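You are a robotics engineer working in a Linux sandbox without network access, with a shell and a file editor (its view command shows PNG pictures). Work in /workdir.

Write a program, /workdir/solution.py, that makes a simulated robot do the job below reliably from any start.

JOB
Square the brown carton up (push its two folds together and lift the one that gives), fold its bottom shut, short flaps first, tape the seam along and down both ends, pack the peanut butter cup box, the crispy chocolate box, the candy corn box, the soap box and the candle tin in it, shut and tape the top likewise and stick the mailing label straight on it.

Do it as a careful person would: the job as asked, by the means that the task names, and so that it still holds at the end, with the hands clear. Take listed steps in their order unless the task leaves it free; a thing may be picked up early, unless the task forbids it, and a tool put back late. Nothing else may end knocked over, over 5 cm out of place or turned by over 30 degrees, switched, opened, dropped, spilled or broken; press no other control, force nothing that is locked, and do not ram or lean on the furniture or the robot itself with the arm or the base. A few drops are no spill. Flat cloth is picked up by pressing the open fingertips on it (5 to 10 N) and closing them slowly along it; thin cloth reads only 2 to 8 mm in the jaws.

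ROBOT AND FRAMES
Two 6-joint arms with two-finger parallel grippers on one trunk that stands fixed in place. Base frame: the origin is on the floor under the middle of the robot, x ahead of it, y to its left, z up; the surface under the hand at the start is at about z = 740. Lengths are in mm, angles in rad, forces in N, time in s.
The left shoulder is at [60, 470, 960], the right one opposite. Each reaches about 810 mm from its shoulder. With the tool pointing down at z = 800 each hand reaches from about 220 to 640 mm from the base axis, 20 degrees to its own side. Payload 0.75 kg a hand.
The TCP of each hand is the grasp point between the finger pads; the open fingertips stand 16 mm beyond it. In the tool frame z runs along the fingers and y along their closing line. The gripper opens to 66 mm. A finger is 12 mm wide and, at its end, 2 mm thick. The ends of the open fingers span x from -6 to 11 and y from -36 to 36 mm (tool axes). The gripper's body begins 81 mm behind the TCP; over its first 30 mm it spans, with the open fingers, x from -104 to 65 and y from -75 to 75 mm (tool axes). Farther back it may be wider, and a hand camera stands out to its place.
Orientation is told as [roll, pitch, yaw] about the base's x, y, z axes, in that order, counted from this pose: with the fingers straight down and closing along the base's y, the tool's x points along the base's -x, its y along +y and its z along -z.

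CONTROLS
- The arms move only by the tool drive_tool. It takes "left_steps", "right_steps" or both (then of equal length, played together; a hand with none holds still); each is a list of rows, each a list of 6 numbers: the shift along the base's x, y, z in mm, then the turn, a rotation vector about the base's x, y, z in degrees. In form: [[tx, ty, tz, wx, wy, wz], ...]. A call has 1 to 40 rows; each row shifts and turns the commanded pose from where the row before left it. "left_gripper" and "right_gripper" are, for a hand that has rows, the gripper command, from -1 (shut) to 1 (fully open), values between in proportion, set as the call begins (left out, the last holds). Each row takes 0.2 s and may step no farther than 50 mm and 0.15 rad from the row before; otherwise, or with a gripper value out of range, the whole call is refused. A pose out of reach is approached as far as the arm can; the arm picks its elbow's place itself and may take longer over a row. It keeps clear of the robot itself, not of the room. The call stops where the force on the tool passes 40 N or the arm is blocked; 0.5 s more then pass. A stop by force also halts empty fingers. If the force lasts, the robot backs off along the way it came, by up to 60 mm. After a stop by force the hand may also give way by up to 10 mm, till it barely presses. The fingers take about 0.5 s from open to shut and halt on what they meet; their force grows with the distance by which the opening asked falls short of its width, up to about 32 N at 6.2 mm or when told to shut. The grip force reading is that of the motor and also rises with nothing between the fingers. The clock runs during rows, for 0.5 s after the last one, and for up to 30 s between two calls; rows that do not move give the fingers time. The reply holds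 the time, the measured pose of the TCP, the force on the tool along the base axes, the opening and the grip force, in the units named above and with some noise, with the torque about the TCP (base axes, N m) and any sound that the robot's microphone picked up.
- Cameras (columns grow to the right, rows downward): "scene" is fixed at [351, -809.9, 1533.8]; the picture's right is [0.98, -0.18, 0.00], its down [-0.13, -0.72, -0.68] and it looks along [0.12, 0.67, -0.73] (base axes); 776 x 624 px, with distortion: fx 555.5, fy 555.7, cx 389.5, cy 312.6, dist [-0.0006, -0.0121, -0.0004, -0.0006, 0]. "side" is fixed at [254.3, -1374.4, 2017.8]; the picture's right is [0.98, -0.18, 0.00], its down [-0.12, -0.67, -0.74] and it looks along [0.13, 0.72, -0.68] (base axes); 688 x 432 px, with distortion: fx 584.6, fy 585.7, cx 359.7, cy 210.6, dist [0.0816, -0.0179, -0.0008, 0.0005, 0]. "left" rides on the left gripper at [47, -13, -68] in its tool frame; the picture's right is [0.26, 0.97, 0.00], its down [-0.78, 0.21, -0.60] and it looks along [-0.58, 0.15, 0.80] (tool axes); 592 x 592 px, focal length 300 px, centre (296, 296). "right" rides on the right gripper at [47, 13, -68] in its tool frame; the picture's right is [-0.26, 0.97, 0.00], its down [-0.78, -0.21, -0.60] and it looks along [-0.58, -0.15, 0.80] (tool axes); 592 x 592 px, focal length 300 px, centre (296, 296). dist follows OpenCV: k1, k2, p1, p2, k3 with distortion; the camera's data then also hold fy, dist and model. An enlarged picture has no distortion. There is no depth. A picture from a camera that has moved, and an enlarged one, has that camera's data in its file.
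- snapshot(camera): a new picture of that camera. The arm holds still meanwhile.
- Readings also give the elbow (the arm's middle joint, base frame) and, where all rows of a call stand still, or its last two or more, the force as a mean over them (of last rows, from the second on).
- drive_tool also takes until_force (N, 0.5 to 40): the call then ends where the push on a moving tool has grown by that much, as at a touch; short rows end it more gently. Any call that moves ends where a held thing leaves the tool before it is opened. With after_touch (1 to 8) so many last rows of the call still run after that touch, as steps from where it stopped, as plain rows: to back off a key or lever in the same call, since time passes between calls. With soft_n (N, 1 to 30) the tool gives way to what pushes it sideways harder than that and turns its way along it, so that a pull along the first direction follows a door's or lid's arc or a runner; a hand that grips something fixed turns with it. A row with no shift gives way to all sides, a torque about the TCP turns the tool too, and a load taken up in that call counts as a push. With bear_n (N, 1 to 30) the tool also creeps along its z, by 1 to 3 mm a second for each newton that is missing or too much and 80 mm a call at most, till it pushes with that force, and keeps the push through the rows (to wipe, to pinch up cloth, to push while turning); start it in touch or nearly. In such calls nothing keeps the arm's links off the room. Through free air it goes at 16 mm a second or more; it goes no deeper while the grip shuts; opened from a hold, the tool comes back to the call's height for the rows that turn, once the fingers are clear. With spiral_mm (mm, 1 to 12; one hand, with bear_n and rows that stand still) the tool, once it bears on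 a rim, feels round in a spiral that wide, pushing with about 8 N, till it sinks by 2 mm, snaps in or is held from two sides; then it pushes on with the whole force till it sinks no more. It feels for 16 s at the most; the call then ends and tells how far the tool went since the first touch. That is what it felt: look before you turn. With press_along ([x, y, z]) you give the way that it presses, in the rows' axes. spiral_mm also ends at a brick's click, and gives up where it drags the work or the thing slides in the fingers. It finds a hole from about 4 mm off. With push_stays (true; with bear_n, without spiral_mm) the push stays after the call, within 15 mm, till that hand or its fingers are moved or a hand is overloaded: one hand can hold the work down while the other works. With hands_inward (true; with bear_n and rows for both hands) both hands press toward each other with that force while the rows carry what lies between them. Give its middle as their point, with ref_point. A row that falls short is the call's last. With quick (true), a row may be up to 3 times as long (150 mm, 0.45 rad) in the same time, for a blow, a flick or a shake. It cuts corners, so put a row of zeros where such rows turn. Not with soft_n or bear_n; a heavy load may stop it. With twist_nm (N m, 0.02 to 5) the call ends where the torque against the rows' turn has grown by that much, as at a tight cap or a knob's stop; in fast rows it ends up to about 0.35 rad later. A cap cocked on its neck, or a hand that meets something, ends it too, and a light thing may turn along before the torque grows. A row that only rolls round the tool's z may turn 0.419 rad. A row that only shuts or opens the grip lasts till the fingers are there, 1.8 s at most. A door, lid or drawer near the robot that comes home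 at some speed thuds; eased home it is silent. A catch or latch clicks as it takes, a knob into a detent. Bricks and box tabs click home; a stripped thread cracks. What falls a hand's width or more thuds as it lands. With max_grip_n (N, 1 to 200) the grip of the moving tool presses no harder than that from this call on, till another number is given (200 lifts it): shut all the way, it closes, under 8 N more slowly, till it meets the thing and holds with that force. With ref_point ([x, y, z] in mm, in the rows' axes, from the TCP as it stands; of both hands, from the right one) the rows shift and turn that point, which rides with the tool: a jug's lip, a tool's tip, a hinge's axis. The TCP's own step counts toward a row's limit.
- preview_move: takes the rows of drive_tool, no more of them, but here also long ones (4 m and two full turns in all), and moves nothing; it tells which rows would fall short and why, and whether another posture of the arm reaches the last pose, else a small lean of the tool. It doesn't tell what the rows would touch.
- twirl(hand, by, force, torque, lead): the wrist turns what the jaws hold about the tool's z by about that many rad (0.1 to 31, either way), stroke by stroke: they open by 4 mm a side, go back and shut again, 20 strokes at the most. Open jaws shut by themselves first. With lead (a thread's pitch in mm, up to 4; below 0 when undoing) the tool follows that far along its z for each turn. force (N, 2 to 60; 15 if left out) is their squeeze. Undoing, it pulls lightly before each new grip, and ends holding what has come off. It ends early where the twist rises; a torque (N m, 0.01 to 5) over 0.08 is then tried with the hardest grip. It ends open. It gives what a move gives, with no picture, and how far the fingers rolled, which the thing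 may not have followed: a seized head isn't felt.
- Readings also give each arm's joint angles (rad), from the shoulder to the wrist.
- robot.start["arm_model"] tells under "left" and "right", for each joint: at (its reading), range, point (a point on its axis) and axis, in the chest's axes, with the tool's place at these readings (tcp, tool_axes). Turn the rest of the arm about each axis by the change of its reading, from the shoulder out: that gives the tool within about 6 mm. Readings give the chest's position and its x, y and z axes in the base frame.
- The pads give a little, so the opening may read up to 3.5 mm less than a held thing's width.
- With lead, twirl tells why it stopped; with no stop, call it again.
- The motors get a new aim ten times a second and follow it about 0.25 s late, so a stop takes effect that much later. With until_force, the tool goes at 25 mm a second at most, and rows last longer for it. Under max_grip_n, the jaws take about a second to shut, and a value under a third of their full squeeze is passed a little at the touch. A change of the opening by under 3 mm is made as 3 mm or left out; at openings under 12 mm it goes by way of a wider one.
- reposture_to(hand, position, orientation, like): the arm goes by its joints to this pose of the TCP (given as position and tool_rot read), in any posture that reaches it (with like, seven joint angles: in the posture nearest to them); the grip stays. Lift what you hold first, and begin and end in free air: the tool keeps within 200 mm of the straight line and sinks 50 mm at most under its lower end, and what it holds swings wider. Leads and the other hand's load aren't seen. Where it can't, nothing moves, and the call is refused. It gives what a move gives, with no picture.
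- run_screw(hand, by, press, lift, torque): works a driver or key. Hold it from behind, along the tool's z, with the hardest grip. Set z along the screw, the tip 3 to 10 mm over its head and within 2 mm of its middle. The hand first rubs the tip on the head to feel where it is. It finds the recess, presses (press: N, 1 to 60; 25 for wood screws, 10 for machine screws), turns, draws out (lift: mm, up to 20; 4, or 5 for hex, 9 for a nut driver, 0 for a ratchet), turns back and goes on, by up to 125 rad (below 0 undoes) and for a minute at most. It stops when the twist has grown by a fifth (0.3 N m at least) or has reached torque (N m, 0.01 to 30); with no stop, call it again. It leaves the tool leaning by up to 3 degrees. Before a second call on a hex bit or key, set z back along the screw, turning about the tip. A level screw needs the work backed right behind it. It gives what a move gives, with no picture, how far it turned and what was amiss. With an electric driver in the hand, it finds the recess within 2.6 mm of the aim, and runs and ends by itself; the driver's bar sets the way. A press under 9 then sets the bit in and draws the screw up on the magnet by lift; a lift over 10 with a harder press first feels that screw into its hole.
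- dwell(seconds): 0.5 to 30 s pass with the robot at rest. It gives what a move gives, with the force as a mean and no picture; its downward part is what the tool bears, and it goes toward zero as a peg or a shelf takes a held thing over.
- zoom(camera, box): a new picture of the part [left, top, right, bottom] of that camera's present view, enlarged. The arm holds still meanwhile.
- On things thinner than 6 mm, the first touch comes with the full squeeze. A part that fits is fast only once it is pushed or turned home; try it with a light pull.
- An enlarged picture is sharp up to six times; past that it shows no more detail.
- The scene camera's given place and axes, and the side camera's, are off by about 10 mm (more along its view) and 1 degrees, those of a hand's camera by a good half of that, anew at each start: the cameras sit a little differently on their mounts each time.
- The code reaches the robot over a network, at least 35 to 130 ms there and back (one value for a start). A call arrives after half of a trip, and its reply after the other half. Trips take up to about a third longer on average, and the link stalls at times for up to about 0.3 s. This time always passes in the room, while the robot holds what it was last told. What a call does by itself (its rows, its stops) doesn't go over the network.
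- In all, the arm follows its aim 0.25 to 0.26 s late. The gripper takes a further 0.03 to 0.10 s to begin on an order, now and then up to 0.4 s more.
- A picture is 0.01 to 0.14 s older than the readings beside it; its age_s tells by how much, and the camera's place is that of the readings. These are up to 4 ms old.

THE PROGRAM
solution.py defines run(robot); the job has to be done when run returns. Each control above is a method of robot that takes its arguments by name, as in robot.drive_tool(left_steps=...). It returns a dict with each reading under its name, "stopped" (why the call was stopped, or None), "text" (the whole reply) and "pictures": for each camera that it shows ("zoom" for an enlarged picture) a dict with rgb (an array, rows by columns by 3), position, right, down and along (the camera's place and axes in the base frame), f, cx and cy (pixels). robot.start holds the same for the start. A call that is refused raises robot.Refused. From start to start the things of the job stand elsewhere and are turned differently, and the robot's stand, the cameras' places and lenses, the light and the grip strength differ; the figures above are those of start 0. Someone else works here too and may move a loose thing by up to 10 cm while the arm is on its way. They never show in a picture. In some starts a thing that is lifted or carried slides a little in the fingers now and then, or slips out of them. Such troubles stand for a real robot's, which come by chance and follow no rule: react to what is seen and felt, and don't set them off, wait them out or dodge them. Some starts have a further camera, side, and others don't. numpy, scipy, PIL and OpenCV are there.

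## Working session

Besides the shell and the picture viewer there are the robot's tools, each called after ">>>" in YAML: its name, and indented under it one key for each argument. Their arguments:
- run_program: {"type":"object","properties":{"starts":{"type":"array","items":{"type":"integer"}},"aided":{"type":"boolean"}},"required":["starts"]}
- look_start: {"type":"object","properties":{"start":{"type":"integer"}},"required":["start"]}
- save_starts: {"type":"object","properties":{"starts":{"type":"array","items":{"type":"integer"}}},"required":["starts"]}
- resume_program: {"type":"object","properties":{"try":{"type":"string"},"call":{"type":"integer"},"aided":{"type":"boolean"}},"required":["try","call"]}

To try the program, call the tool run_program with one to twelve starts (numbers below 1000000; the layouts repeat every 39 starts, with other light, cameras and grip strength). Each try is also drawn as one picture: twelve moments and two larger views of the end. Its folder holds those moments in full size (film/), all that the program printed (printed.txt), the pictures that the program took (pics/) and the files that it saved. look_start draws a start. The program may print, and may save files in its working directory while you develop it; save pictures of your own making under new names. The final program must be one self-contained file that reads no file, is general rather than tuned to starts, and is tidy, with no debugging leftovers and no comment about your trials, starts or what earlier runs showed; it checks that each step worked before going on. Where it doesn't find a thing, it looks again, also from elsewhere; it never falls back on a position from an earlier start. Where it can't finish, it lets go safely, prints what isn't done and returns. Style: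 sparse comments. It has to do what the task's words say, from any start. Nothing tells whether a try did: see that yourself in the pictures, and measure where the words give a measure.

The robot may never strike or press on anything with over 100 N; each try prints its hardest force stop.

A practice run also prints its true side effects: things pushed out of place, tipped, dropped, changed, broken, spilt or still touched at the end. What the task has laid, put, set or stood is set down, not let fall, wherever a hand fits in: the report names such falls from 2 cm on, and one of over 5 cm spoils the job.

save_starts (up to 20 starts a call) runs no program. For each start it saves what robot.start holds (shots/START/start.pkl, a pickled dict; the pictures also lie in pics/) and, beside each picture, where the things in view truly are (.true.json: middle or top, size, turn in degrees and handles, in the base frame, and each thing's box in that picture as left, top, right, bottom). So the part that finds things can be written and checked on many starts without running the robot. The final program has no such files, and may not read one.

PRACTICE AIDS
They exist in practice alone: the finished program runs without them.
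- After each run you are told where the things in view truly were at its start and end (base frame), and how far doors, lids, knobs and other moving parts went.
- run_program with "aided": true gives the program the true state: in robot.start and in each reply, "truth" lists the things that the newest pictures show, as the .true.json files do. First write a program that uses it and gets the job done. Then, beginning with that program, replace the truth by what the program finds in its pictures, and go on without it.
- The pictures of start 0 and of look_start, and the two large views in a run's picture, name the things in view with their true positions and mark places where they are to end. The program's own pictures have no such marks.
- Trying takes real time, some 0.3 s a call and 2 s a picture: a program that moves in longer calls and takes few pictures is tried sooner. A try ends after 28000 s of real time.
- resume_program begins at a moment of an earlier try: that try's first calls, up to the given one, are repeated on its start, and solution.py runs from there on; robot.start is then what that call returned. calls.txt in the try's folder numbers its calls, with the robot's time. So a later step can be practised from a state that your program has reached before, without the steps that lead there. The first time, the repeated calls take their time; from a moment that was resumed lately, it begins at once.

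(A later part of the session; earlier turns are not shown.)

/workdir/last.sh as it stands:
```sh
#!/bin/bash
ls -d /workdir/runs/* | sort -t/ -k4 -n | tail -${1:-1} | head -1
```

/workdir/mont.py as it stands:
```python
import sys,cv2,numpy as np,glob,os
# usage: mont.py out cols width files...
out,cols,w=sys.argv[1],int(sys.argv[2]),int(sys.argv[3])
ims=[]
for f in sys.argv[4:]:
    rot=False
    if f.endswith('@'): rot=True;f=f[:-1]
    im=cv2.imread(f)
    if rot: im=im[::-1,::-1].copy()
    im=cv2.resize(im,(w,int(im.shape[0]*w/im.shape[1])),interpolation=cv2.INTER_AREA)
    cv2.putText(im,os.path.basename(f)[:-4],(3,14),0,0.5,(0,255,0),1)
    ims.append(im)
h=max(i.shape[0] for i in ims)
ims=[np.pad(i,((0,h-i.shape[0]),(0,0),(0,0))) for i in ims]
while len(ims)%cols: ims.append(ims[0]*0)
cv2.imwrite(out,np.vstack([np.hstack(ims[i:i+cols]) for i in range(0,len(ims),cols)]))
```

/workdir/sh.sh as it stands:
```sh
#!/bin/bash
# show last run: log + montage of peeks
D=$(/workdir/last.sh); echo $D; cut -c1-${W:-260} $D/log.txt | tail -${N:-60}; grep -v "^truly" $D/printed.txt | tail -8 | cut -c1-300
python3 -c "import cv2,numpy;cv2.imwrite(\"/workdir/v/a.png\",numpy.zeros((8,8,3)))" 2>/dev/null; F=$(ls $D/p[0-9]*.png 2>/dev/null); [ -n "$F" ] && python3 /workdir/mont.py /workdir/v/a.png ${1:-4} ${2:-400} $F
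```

```bash
cd /workdir; W=150 ./sh.sh 4 460 | grep -v "  heard"
```

```text
/workdir/runs/062_start16
[0.755, 0.0, 0.656] [151.3  34.4 108.8]
[453] near tnz [-148.3    8.3  800.4] e [1.7 2.2 1.4] trim [0. 0. 0.] lean -29.8 dq [  2.5 -12.6   7.8   2.9  -1.5  -2.2] 21.8 
[456] near tnz [-153.3    5.6  799.2] e [-3.3 -0.4  0.2] trim [-3.6  1.   1. ] lean -29.3 dq [ -5.3 -16.7  11.6   9.2  -1.   -2.8] 21.8 
[457] pressA tnz [-135.1    8.8  797.8] e [ 0.9  2.7 -1.2] trim [0. 1. 1.] lean -29.5 dq [-28.8  22.8  -8.   -1.   -5.9 -21.5] 21.8 
[458]  tnz [-135.1   -1.5  805.7] e [ 0.9 -5.2 -1.3] trim [ 0.  -0.4  1.6] lean -29.9 dq [-18.6  24.8 -12.3   3.6  -3.9 -42.4] 21.8 rip
[459]  tnz [-135.6   -1.9  812.7] e [ 0.4 -3.3 -2.3] trim [0.  2.2 2.2] lean -29.9 dq [-18.9  25.8 -11.1   0.7  -6.4 -40.1] 21.8 
[460]  tnz [-134.9    1.4  826.5] e [1.1 2.3 3.5] trim [0.  3.9 3.4] lean -30.3 dq [-16.   25.7   3.5   6.4  -9.7 -26.6] 21.8 
[461]  tnz [-134.1   -2.8  830.2] e [ 1.9  0.3 -0.8] trim [-0.   2.7  1.6] lean -30.1 dq [-14.3  25.6 -14.5   4.1 -10.7 -33.9] 21.8 
[462]  tnz [-135.    -5.7  837.6] e [ 1.  -0.5 -0.4] trim [-0.   2.6  2. ] lean -29.7 dq [-15.1  20.2  -6.6   6.3 -11.8 -45.9] 21.8 
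[463] over tnz [-112.7    0.3  863.5] e [ 1.3  0.3 -4. ] trim [0.  2.8 2.2] lean -5.6 dq [ -5.2  28.7 -13.1   8.8  11.9  -2.5] 21.8 
[464] land tnz [-116.5    3.2  856.7] e [-4.5  3.2 -0.8] trim [-0.7  2.7  0. ] lean -3.8 dq [ -8.   12.2 -20.7   5.8   1.7  17.1] 21.8 snap, rip
[465]  tnz [-89.3   1.4 857. ] e [-4.3  1.4 -0.5] trim [-0.7  1.1  0. ] lean 5.4 dq [ -4.3   8.5 -17.3  -3.1  -4.    2.9] 21.8 rip
[466]  tnz [-58.9   0.9 857.1] e [-3.9  0.9 -0.4] trim [-0.7  0.4  0. ] lean 15.2 dq [ -8.1   6.9 -14.6   7.4  -6.1 -22.3] 21.8 rip, rip
     gun err [-2.7  2.4 -0.2] tilt 89 90.1 ([358.0, -94.0, 792.0], 151.0)
[470] held t=884.0 | l [430.8  43.7 847.2] e[-0.3  1.3  2.2] r0.3 F[ 2.4  2.4 12.3] o66.0 | r [447.4 -44.9 856.9] e[ 1.4 -1.1 -0.6] r0.2 F[ 2.8  3.8 -
[471]  tnz [-30.7  -0.9 856.3] e [-5.7 -0.9 -1.2] trim [-0.7 -0.1  0. ] lean 20.3 dq [ -7.6   8.3 -14.7  -7.9 -11.2 -19. ] 21.8 rip
[472]  tnz [  0.6  -1.3 856.7] e [-4.4 -1.3 -0.8] trim [-0.7  0.4  0. ] lean 25.4 dq [ -3.  -19.7  -9.8 -11.1  -9.3 -30.6] 21.8 rip
[473]  tnz [ 29.7   0.8 857.4] e [-5.3  0.8 -0.1] trim [-0.7  1.   0. ] lean 29.8 dq [ -7.1 -16.4   2.4  -5.7  -4.8 -36.7] 21.8 
[474]  tnz [ 60.2   0.4 856.9] e [-4.8  0.4 -0.6] trim [-0.7  0.6  0. ] lean 34.4 dq [ -7.2 -16.2   3.5  -8.8  -2.2 -35.3] 21.8 
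[475]  tnz [ 92.5   1.9 856.3] e [-2.5  1.9 -1.2] trim [-0.7  0.4  0. ] lean 38.9 dq [ -5.9 -13.7   0.9  -9.7  -5.1 -39.4] 21.8 
[476]  tnz [113.8   0.5 857.3] e [-2.2  0.5 -0.2] trim [-0.7 -0.5  0. ] lean 42.2 dq [ -4.3 -18.3   6.6 -14.4  -4.2 -37.7] 21.8 snap
     gun err [-2.7  2.8 -0.3] tilt 89 90.1 ([357.0, -93.0, 792.0], 150.0)
[478] round tnz [143.6  -4.9 835.2] e [-2.4 -0.6  0.2] trim [-0.7 -0.8  0. ] lean 46.7 dq [ -4.1 -10.7 -18.5  10.9  -3.7 -25.2] 21.8 
[478] round tnz [143.6  -4.9 835.2] e [-2.4 -0.6  0.2] trim [ 0.5 -0.5 -0.1] lean 46.7 dq [ -4.1 -10.7 -18.5  10.9  -3.7 -25.2] 21.8 
[479] pressB tnz [139.3  -3.5 834.6] e [ 3.3  0.8 -0.4] trim [ 0.  -0.5 -0.1] lean 46.5 dq [ 34.9  18.7 -10.5   0.1  -0.3  18.2] 22.0 
[480]  tnz [139.3  -1.  829. ] e [3.3 1.  2. ] trim [-0.  -0.9  0.1] lean 46.7 dq [ 35.5 -17.4  -7.   -5.7  -2.6  14.9] 22.0 rip
[481]  tnz [138.9   1.5 818.8] e [ 2.9  1.2 -0.2] trim [-0.  -1.4 -0.9] lean 46.5 dq [ 33.  -12.2   5.4  -0.6  -1.5  13.1] 22.0 
[482]  tnz [139.1   4.6 812.7] e [3.1 2.  1.7] trim [-0.  -2.  -0.8] lean 46.7 dq [ 33.3 -11.8   2.   -4.6  -0.6  11. ] 22.0 
[483]  tnz [138.9   6.1 803.5] e [2.9 1.2 0.5] trim [-0.  -3.  -1.6] lean 46.5 dq [ 31.1 -14.    2.5  -3.   -5.4   8.6] 22.0 
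[484]  tnz [139.7   8.1 795.4] e [3.7 0.9 0.4] trim [-0.  -3.6 -1.9] lean 46.6 dq [ 32.4 -14.    3.4  -6.6  -7.    8. ] 22.0 
[485] cut tnz [140.2   5.5 795.7] e [ 4.2 -1.7  0.7] trim [-0.  -4.1 -2.1] lean 34.7 dq [ 37.7  15.6 -15.2  -3.7  -1.1  11. ] 22.0 snap
[486] off tnz [163.8   5.5 793.8] e [ 3.8 -1.6 -1.2] trim [-0.  -3.2 -2.1] lean 30.5 dq [ -0.5  18.9  -0.4   3.3   5.7 -14.8] 22.0 
[487]  tnz [157.8  -1.4 893.2] e [-2.2 -1.4 -1.8] trim [-0.  -2.4 -2.1] lean 15.7 dq [  1.6  16.8  13.1 -12.6   3.8   3. ] 22.0 
[496] low t=941.3 | l [ 376.9  259.6 1009.7] e[ 0.9 -0.4  5.7] r0.6 F[ 1.   0.5 -0.8] o66.0 | r [ 598.8 -383.9  818.8] e[ 0.8 -1.9  3.8] r0.4 F[ 1.9  
      C [358.0, -93.0, 792.0] y151.0 t90, back T=90, back wall=92, black tape gun [460.0, -332.0, 809.0] y-1.0 t4, front T=90, left T=90, left wall=88
      C [358.0, -93.0, 792.0] y151.0 t90, back T=90, back wall=92, black tape gun [464.0, -331.0, 775.0] y-2.0 t0, front T=90, left T=90, left wall=88
      C [358.0, -93.0, 792.0] y151.0 t90, back B=90, back T=90, back wall=92, black tape gun [464.0, -331.0, 775.0] y-2.0 t0, front T=90, left T=90, l
```

View /workdir/v/a.png

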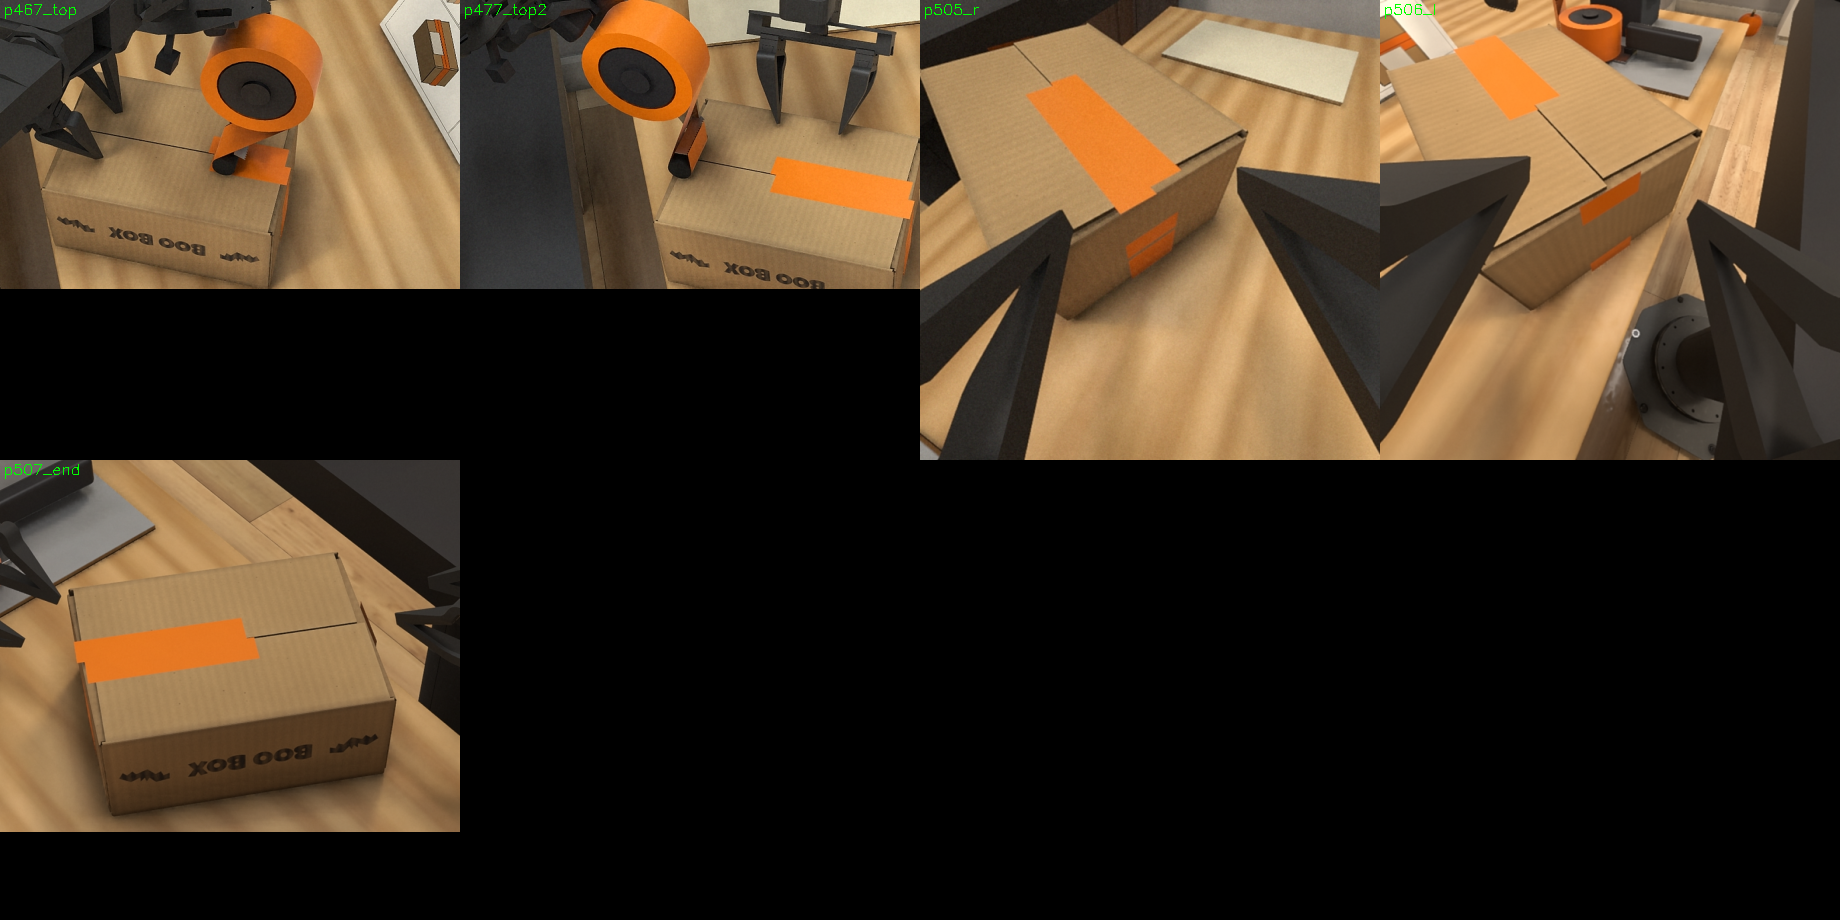

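```bash
cd /workdir && ls && wc -l src/* dev/*.py exp/*
```

```text
build.py
dev
exp
last.sh
mont.py
pics
runs
sh.sh
shots
solution.py
src
start0
v
  168 src/a_geometry.py
  144 src/b_rig.py
   16 src/c_vision.py
  227 dev/bot.py
   66 dev/ctl.py
   15 dev/ex.py
   37 dev/fitarm.py
   61 dev/h.py
   54 dev/kin.py
   42 dev/lay.py
   45 dev/mock.py
   40 dev/mock2.py
   17 dev/off.py
   12 dev/rec.py
   77 dev/sfm.py
  328 dev/sol.py
  156 dev/steps.py
   43 exp/e1.py
   11 exp/e2.py
 1559 total
```

```bash
cd /workdir && cat src/a_geometry.py src/b_rig.py src/c_vision.py
```

```text
"""Squares, tapes, packs and labels the carton with both arms. Lengths in mm, angles in degrees (joints in rad)."""
import itertools

import cv2
import numpy as np
from scipy.optimize import least_squares
from scipy.spatial.transform import Rotation


class Trouble(Exception):
    """A step did not work."""


# ---------------------------------------------------------------- geometry

X, Y, Z = np.eye(3)
ZERO = np.zeros(3)
HANDS = ('left', 'right')
SIDE = {'left': 1, 'right': -1}
DOWN = np.diag([-1.0, 1.0, -1.0])
norm = np.linalg.norm


def vec(*values):
    return np.array(values, float)


def unit(v):
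    return np.asarray(v, float) / norm(v)


def sin(degrees):
    return np.sin(np.radians(degrees))


def cos(degrees):
    return np.cos(np.radians(degrees))


def wrap(degrees, period=360):
    return (degrees + period / 2) % period - period / 2


def cross(a, b):
    return np.array([a[1] * b[2] - a[2] * b[1], a[2] * b[0] - a[0] * b[2], a[0] * b[1] - a[1] * b[0]])


def from_rotvec(w):
    return cv2.Rodrigues(np.asarray(w, float))[0]


def to_rotvec(R):
    return Rotation.from_matrix(R).as_rotvec()


def rot(axis, degrees):
    return from_rotvec(unit(axis) * np.radians(degrees))


def aim(z, x=None, y=None):
    """Tool axes with the fingers along z and the x or y axis as near as can be to the one given."""
    z = unit(z)
    y = unit(cross(z, x) if y is None else y - z * (y @ z))
    return np.column_stack([cross(y, z), y, z])


def steps(first, last, size):
    return np.linspace(first, last, max(1, int(np.ceil(abs(last - first) / size))) + 1)


class Pose:
    """Place and axes of the TCP, with the force that the hand is to exert."""

    def __init__(self, p, R, F=ZERO):
        self.p, self.R, self.F = np.asarray(p, float), R, np.asarray(F, float)

    def __add__(self, shift):
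        return Pose(self.p + shift, self.R, self.F)

    def at(self, point):
        return self.p + self.R @ point

    def back(self, distance):
        return Pose(self.p - distance * self.R[:, 2], self.R)


TIP = vec(4, 0, 16)


def placed(p, R, F=ZERO, point=TIP):
    """The pose that puts a point of the tool at p."""
    return Pose(p - R @ point, R, F)


# ---------------------------------------------------------------- arm model

SHOULDER = {h: vec(60, 470 * SIDE[h], 960) for h in HANDS}
MIRROR = {'left': vec(-1, 1, 1, -1, 1, -1), 'right': np.ones(6)}
LOWEST = vec(-3.054, -1.815, 0.035, -3.054, -1.833, -3.054)
HIGHEST = vec(3.054, 1.222, 3.107, 3.054, 2.199, 3.054)
UPPER_ARM, FOREARM, WRIST, REACH = vec(60, 0, 300), 300, 200, 590
STIFFNESS = vec(70, 300, 230, 60, 100, 8) * 1e3
FRICTION = vec(3, 1.5, 5.5, 3.5, 4.3, 3.5) / 1e3
GEAR_LOSS = vec(0.3, 0.6, 0.6, 0.3, 0.3, 0.3)
SAG = vec(0, 39, 19, 86, 20, 0) / 1e6


def chain(hand, q):
    """TCP, tool axes, and a point and the direction of each joint's axis."""
    q = q * MIRROR[hand]
    frames = [np.eye(3)]
    for axis, angle in zip((Z, Y, Y, Z, Y, Z), q):
        frames.append(frames[-1] @ from_rotvec(axis * angle))
    shoulder = SHOULDER[hand]
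    elbow = shoulder + frames[2] @ UPPER_ARM
    wrist = elbow + FOREARM * frames[3][:, 2]
    axes = np.array([frame[:, k] for frame, k in zip(frames[1:], (2, 1, 1, 2, 1, 2))]) * MIRROR[hand][:, None]
    return wrist + WRIST * frames[6][:, 2], frames[6], np.array([shoulder, shoulder, elbow, wrist, wrist, wrist]), axes


def forward(hand, q):
    return Pose(*chain(hand, q)[:2])


def stretch(hand, pose):
    return norm(pose.at(-WRIST * Z) - SHOULDER[hand])


def inverse(hand, pose, near=None):
    """Joint angles, in the wrist posture nearest to the given ones; out of reach the arm is straight."""
    w = pose.at(-WRIST * Z) - SHOULDER[hand]
    upper = norm(UPPER_ARM)
    d = np.clip(norm(w), 60, upper + FOREARM - 0.5)
    slope = np.arctan2(np.hypot(w[0], w[1]), w[2])
    q1 = np.arctan2(w[1], w[0])
    q2 = slope - np.arccos((upper ** 2 + d * d - FOREARM ** 2) / (2 * upper * d)) - np.arctan2(*UPPER_ARM[::2])
    q3 = slope + np.arccos((FOREARM ** 2 + d * d - upper ** 2) / (2 * FOREARM * d)) - q2
    M = (from_rotvec(Z * q1) @ from_rotvec(Y * (q2 + q3))).T @ pose.R
    postures = [MIRROR[hand] * vec(q1, q2, q3, np.arctan2(s * M[1, 2], s * M[0, 2]),
                                   s * np.arccos(np.clip(M[2, 2], -1, 1)), np.arctan2(s * M[2, 1], -s * M[2, 0]))
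                for s in (1, -1)]
    if near is None:
        return postures[0]
    for q in postures:
        q[3::2] += 2 * np.pi * np.round((near - q)[3::2] / (2 * np.pi))
    return min(postures, key=lambda q: np.abs(q - near).sum())


def joint_room(q):
    return min((q - LOWEST).min(), (HIGHEST - q).min())


def deflection(hand, q, loads):
    """How far the soft joints give under the arm's own weight and under (force, tool point) loads."""
    p, R, points, axes = chain(hand, q)
    weights = np.array([points[3]] * 3 + [p - 100 * R[:, 2]] * 3)
    total = -SAG * np.cross(axes, weights - points)[:, 2]
    for force, point in loads:
        total += np.cross(axes, p + R @ point - points) @ force / STIFFNESS
    return total


def shoulder_moment(hand, pose, loads=()):
    """The weight that the shoulder has to lift, in kg m."""
    p, R, points, axes = chain(hand, inverse(hand, pose))
    masses = [(1.16, points[2]), (0.55, points[3]), (1.12, p - 100 * R[:, 2])]
    masses += [(-force[2] / 9.81, p + R @ point) for force, point in loads]
    return sum(mass * cross(point - points[1], -Z) @ axes[1] for mass, point in masses) / 1000


# ---------------------------------------------------------------- motion

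class Arm:
    """Turns true poses into commands, allowing for the joints' offsets, softness and friction."""

    def __init__(self, hand, reply):
        self.hand = hand
        self.offsets, self.mount_error = np.zeros(6), np.zeros(6)
        self.point, self.loads = TIP, []
        self.read(reply)
        self.restart()

    def read(self, reply):
        self.angles = np.delete(reply[self.hand + '_joint angles'], 2)
        self.opening = reply[self.hand + '_opening']
        self.reading = Pose(reply[self.hand + '_position'],
                            Rotation.from_euler('xyz', reply[self.hand + '_tool_rot']).as_matrix() @ DOWN)

    def restart(self):
        self.sent, self.goal, self.q = self.reading, self.pose, self.angles + self.offsets
        self.lead, self.trim = np.zeros(6), ZERO

    @property
    def pose(self):
        return forward(self.hand, self.angles + self.offsets)

    @property
    def tip(self):
        return self.pose.at(self.point)

    @property
    def error(self):
        return self.goal.at(self.point) - self.tip

    def command(self, goal, q):
        give = deflection(self.hand, q, self.loads + [(-goal.F, self.point)])
        friction = self.lead * (FRICTION + GEAR_LOSS * np.abs(give))
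        return forward(self.hand, q - give + friction - self.offsets)

    def row(self, goal):
        q = inverse(self.hand, goal + self.trim, self.q)
        if joint_room(q) < -0.05 or stretch(self.hand, goal) > REACH + 16:
            raise Trouble(f'the {self.hand} hand cannot reach {goal.p.round()}')
        self.lead = np.where(np.abs(q - self.q) > 0.0015, np.sign(q - self.q), self.lead)
        self.goal, self.q = goal, q
        command = self.command(goal, q)
        row = np.r_[command.p - self.sent.p, np.degrees(to_rotvec(command.R @ self.sent.R.T))]
        row /= max(1, norm(row[:3]) / 49.5, norm(row[3:]) / 8.5)
        row = np.r_[row[:3].round(1), row[3:].round(2)]
        self.sent = Pose(self.sent.p + row[:3], from_rotvec(np.radians(row[3:])) @ self.sent.R)
        return row.tolist()

    def between(self, a, b, share):
        R = from_rotvec(to_rotvec(b.R @ a.R.T) * share) @ a.R
        start = a.at(self.point)
        return placed(start + (b.at(self.point) - start) * share, R, a.F + (b.F - a.F) * share, self.point)


def by_hand(make):
    return {h: make(h) for h in HANDS}


class Rig:
    def __init__(self, robot):
        self.robot = robot
        self.arms = by_hand(lambda h: Arm(h, robot.start))
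        self.heard = ''

    def call(self, control, **arguments):
        reply = getattr(self.robot, control)(**arguments)
        if control != 'snapshot':
            for arm in self.arms.values():
                arm.read(reply)
            self.heard += reply.get('heard') or ''
        return reply

    def drive(self, paths, **options):
        rows = {h + '_steps': [self.arms[h].row(goal) for goal in path] for h, path in paths.items()}
        stopped = self.call('drive_tool', **rows, **options)['stopped']
        if stopped:
            for h in paths:
                self.arms[h].restart()
            raise Trouble(stopped)

    def move(self, ways, speed=28, turn=6, **options):
        """Straight lines through the poses given for each hand; speed and turn are per row."""
        ways = {h: [self.arms[h].goal] + (way if isinstance(way, list) else [way]) for h, way in ways.items()}
        paths = {h: [] for h in ways}
        for i in range(1, max(map(len, ways.values()))):
            legs = {h: (way[min(i, len(way)) - 1], way[min(i, len(way) - 1)]) for h, way in ways.items()}
            count = int(np.ceil(max(max(norm(b.p - a.p) / speed, norm(b.F - a.F) / 2.5, 0.1,
                                        np.degrees(norm(to_rotvec(b.R @ a.R.T))) / turn) for a, b in legs.values())))
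            for h, leg in legs.items():
                paths[h] += [self.arms[h].between(*leg, (k + 1) / count) for k in range(count)]
        for i in range(0, max(map(len, paths.values())), 40):
            self.drive({h: path[i:i + 40] for h, path in paths.items()}, **options)

    def swing(self, goals, turn=7.5, **options):
        """A move by the joints, into the usual wrist posture."""
        spans = {h: (self.arms[h].q, inverse(h, goal)) for h, goal in goals.items()}
        shares = steps(0, 1, 0.08 / max(np.abs(b - a).max() + 1e-6 for a, b in spans.values()))[1:]
        for h in goals:
            self.arms[h].trim = ZERO
        self.move({h: [forward(h, a + (b - a) * s) for s in shares] for h, (a, b) in spans.items()}, 42, turn, **options)

    def reposture(self, hand, goal, near=None):
        arm = self.arms[hand]
        q = inverse(hand, goal, near)
        arm.lead, arm.trim = np.zeros(6), ZERO
        command = arm.command(goal, q)
        position, angles = command.p.round(1), Rotation.from_matrix(command.R @ DOWN).as_euler('xyz').round(4)
        reply = self.call('reposture_to', hand=hand, position=position.tolist(), orientation=angles.tolist(),
                          like=np.insert(q - arm.offsets, 2, 0).round(3).tolist())
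        arm.goal, arm.q = goal, inverse(hand, goal, arm.angles)
        arm.sent = Pose(position, Rotation.from_euler('xyz', angles).as_matrix() @ DOWN)
        if reply['stopped']:
            arm.restart()
            raise Trouble(reply['stopped'])

    def correct(self, hand, axes=np.eye(3), gain=0.7):
        """Takes a part of the present error along the given axes into the coming rows."""
        arm, axes = self.arms[hand], np.reshape(axes, (-1, 3))
        arm.trim = np.clip(arm.trim + gain * axes.T @ (axes @ arm.error), -20, 20)

    def settle(self, hands, tolerance=2.0, axes=np.eye(3)):
        for _ in range(3):
            off = [h for h in hands if norm(np.reshape(axes, (-1, 3)) @ self.arms[h].error) > tolerance]
            if not off:
                return
            for h in off:
                self.correct(h, axes)
            self.drive({h: [self.arms[h].goal] for h in off})

    def shift(self, shifts, **options):
        self.move({h: Pose(self.arms[h].goal.p + shift, self.arms[h].goal.R) for h, shift in shifts.items()}, **options)

    def grip(self, hands, opening, rows=2, **options):
        orders = {h + '_gripper': min(1.0, opening / 33 - 1) for h in hands}
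        self.drive({h: [self.arms[h].goal] * rows for h in hands}, **orders, **options)

    def wait(self, seconds):
        self.call('dwell', seconds=seconds)


# ---------------------------------------------------------------- cameras

MOUNT_AT = by_hand(lambda h: vec(47.55, -12.6 * SIDE[h], -67.77))
MOUNT_AXES = by_hand(lambda h: Rotation.from_matrix([[0.2561 * SIDE[h], -0.7757, -0.5768],
                                                     [0.9666, 0.2055 * SIDE[h], 0.1528 * SIDE[h]],
                                                     [0, -0.5967, 0.8025]]).as_matrix())


def eye(hand, place, target, roll=0):
    """The pose that has the hand's camera look from a place at a target."""
    along = unit(target - place)
    right = unit(cross(along, Z))
    R = np.column_stack([right, cross(along, right), along]) @ rot(Z, roll) @ MOUNT_AXES[hand].T
    return placed(place, R, point=MOUNT_AT[hand])
```

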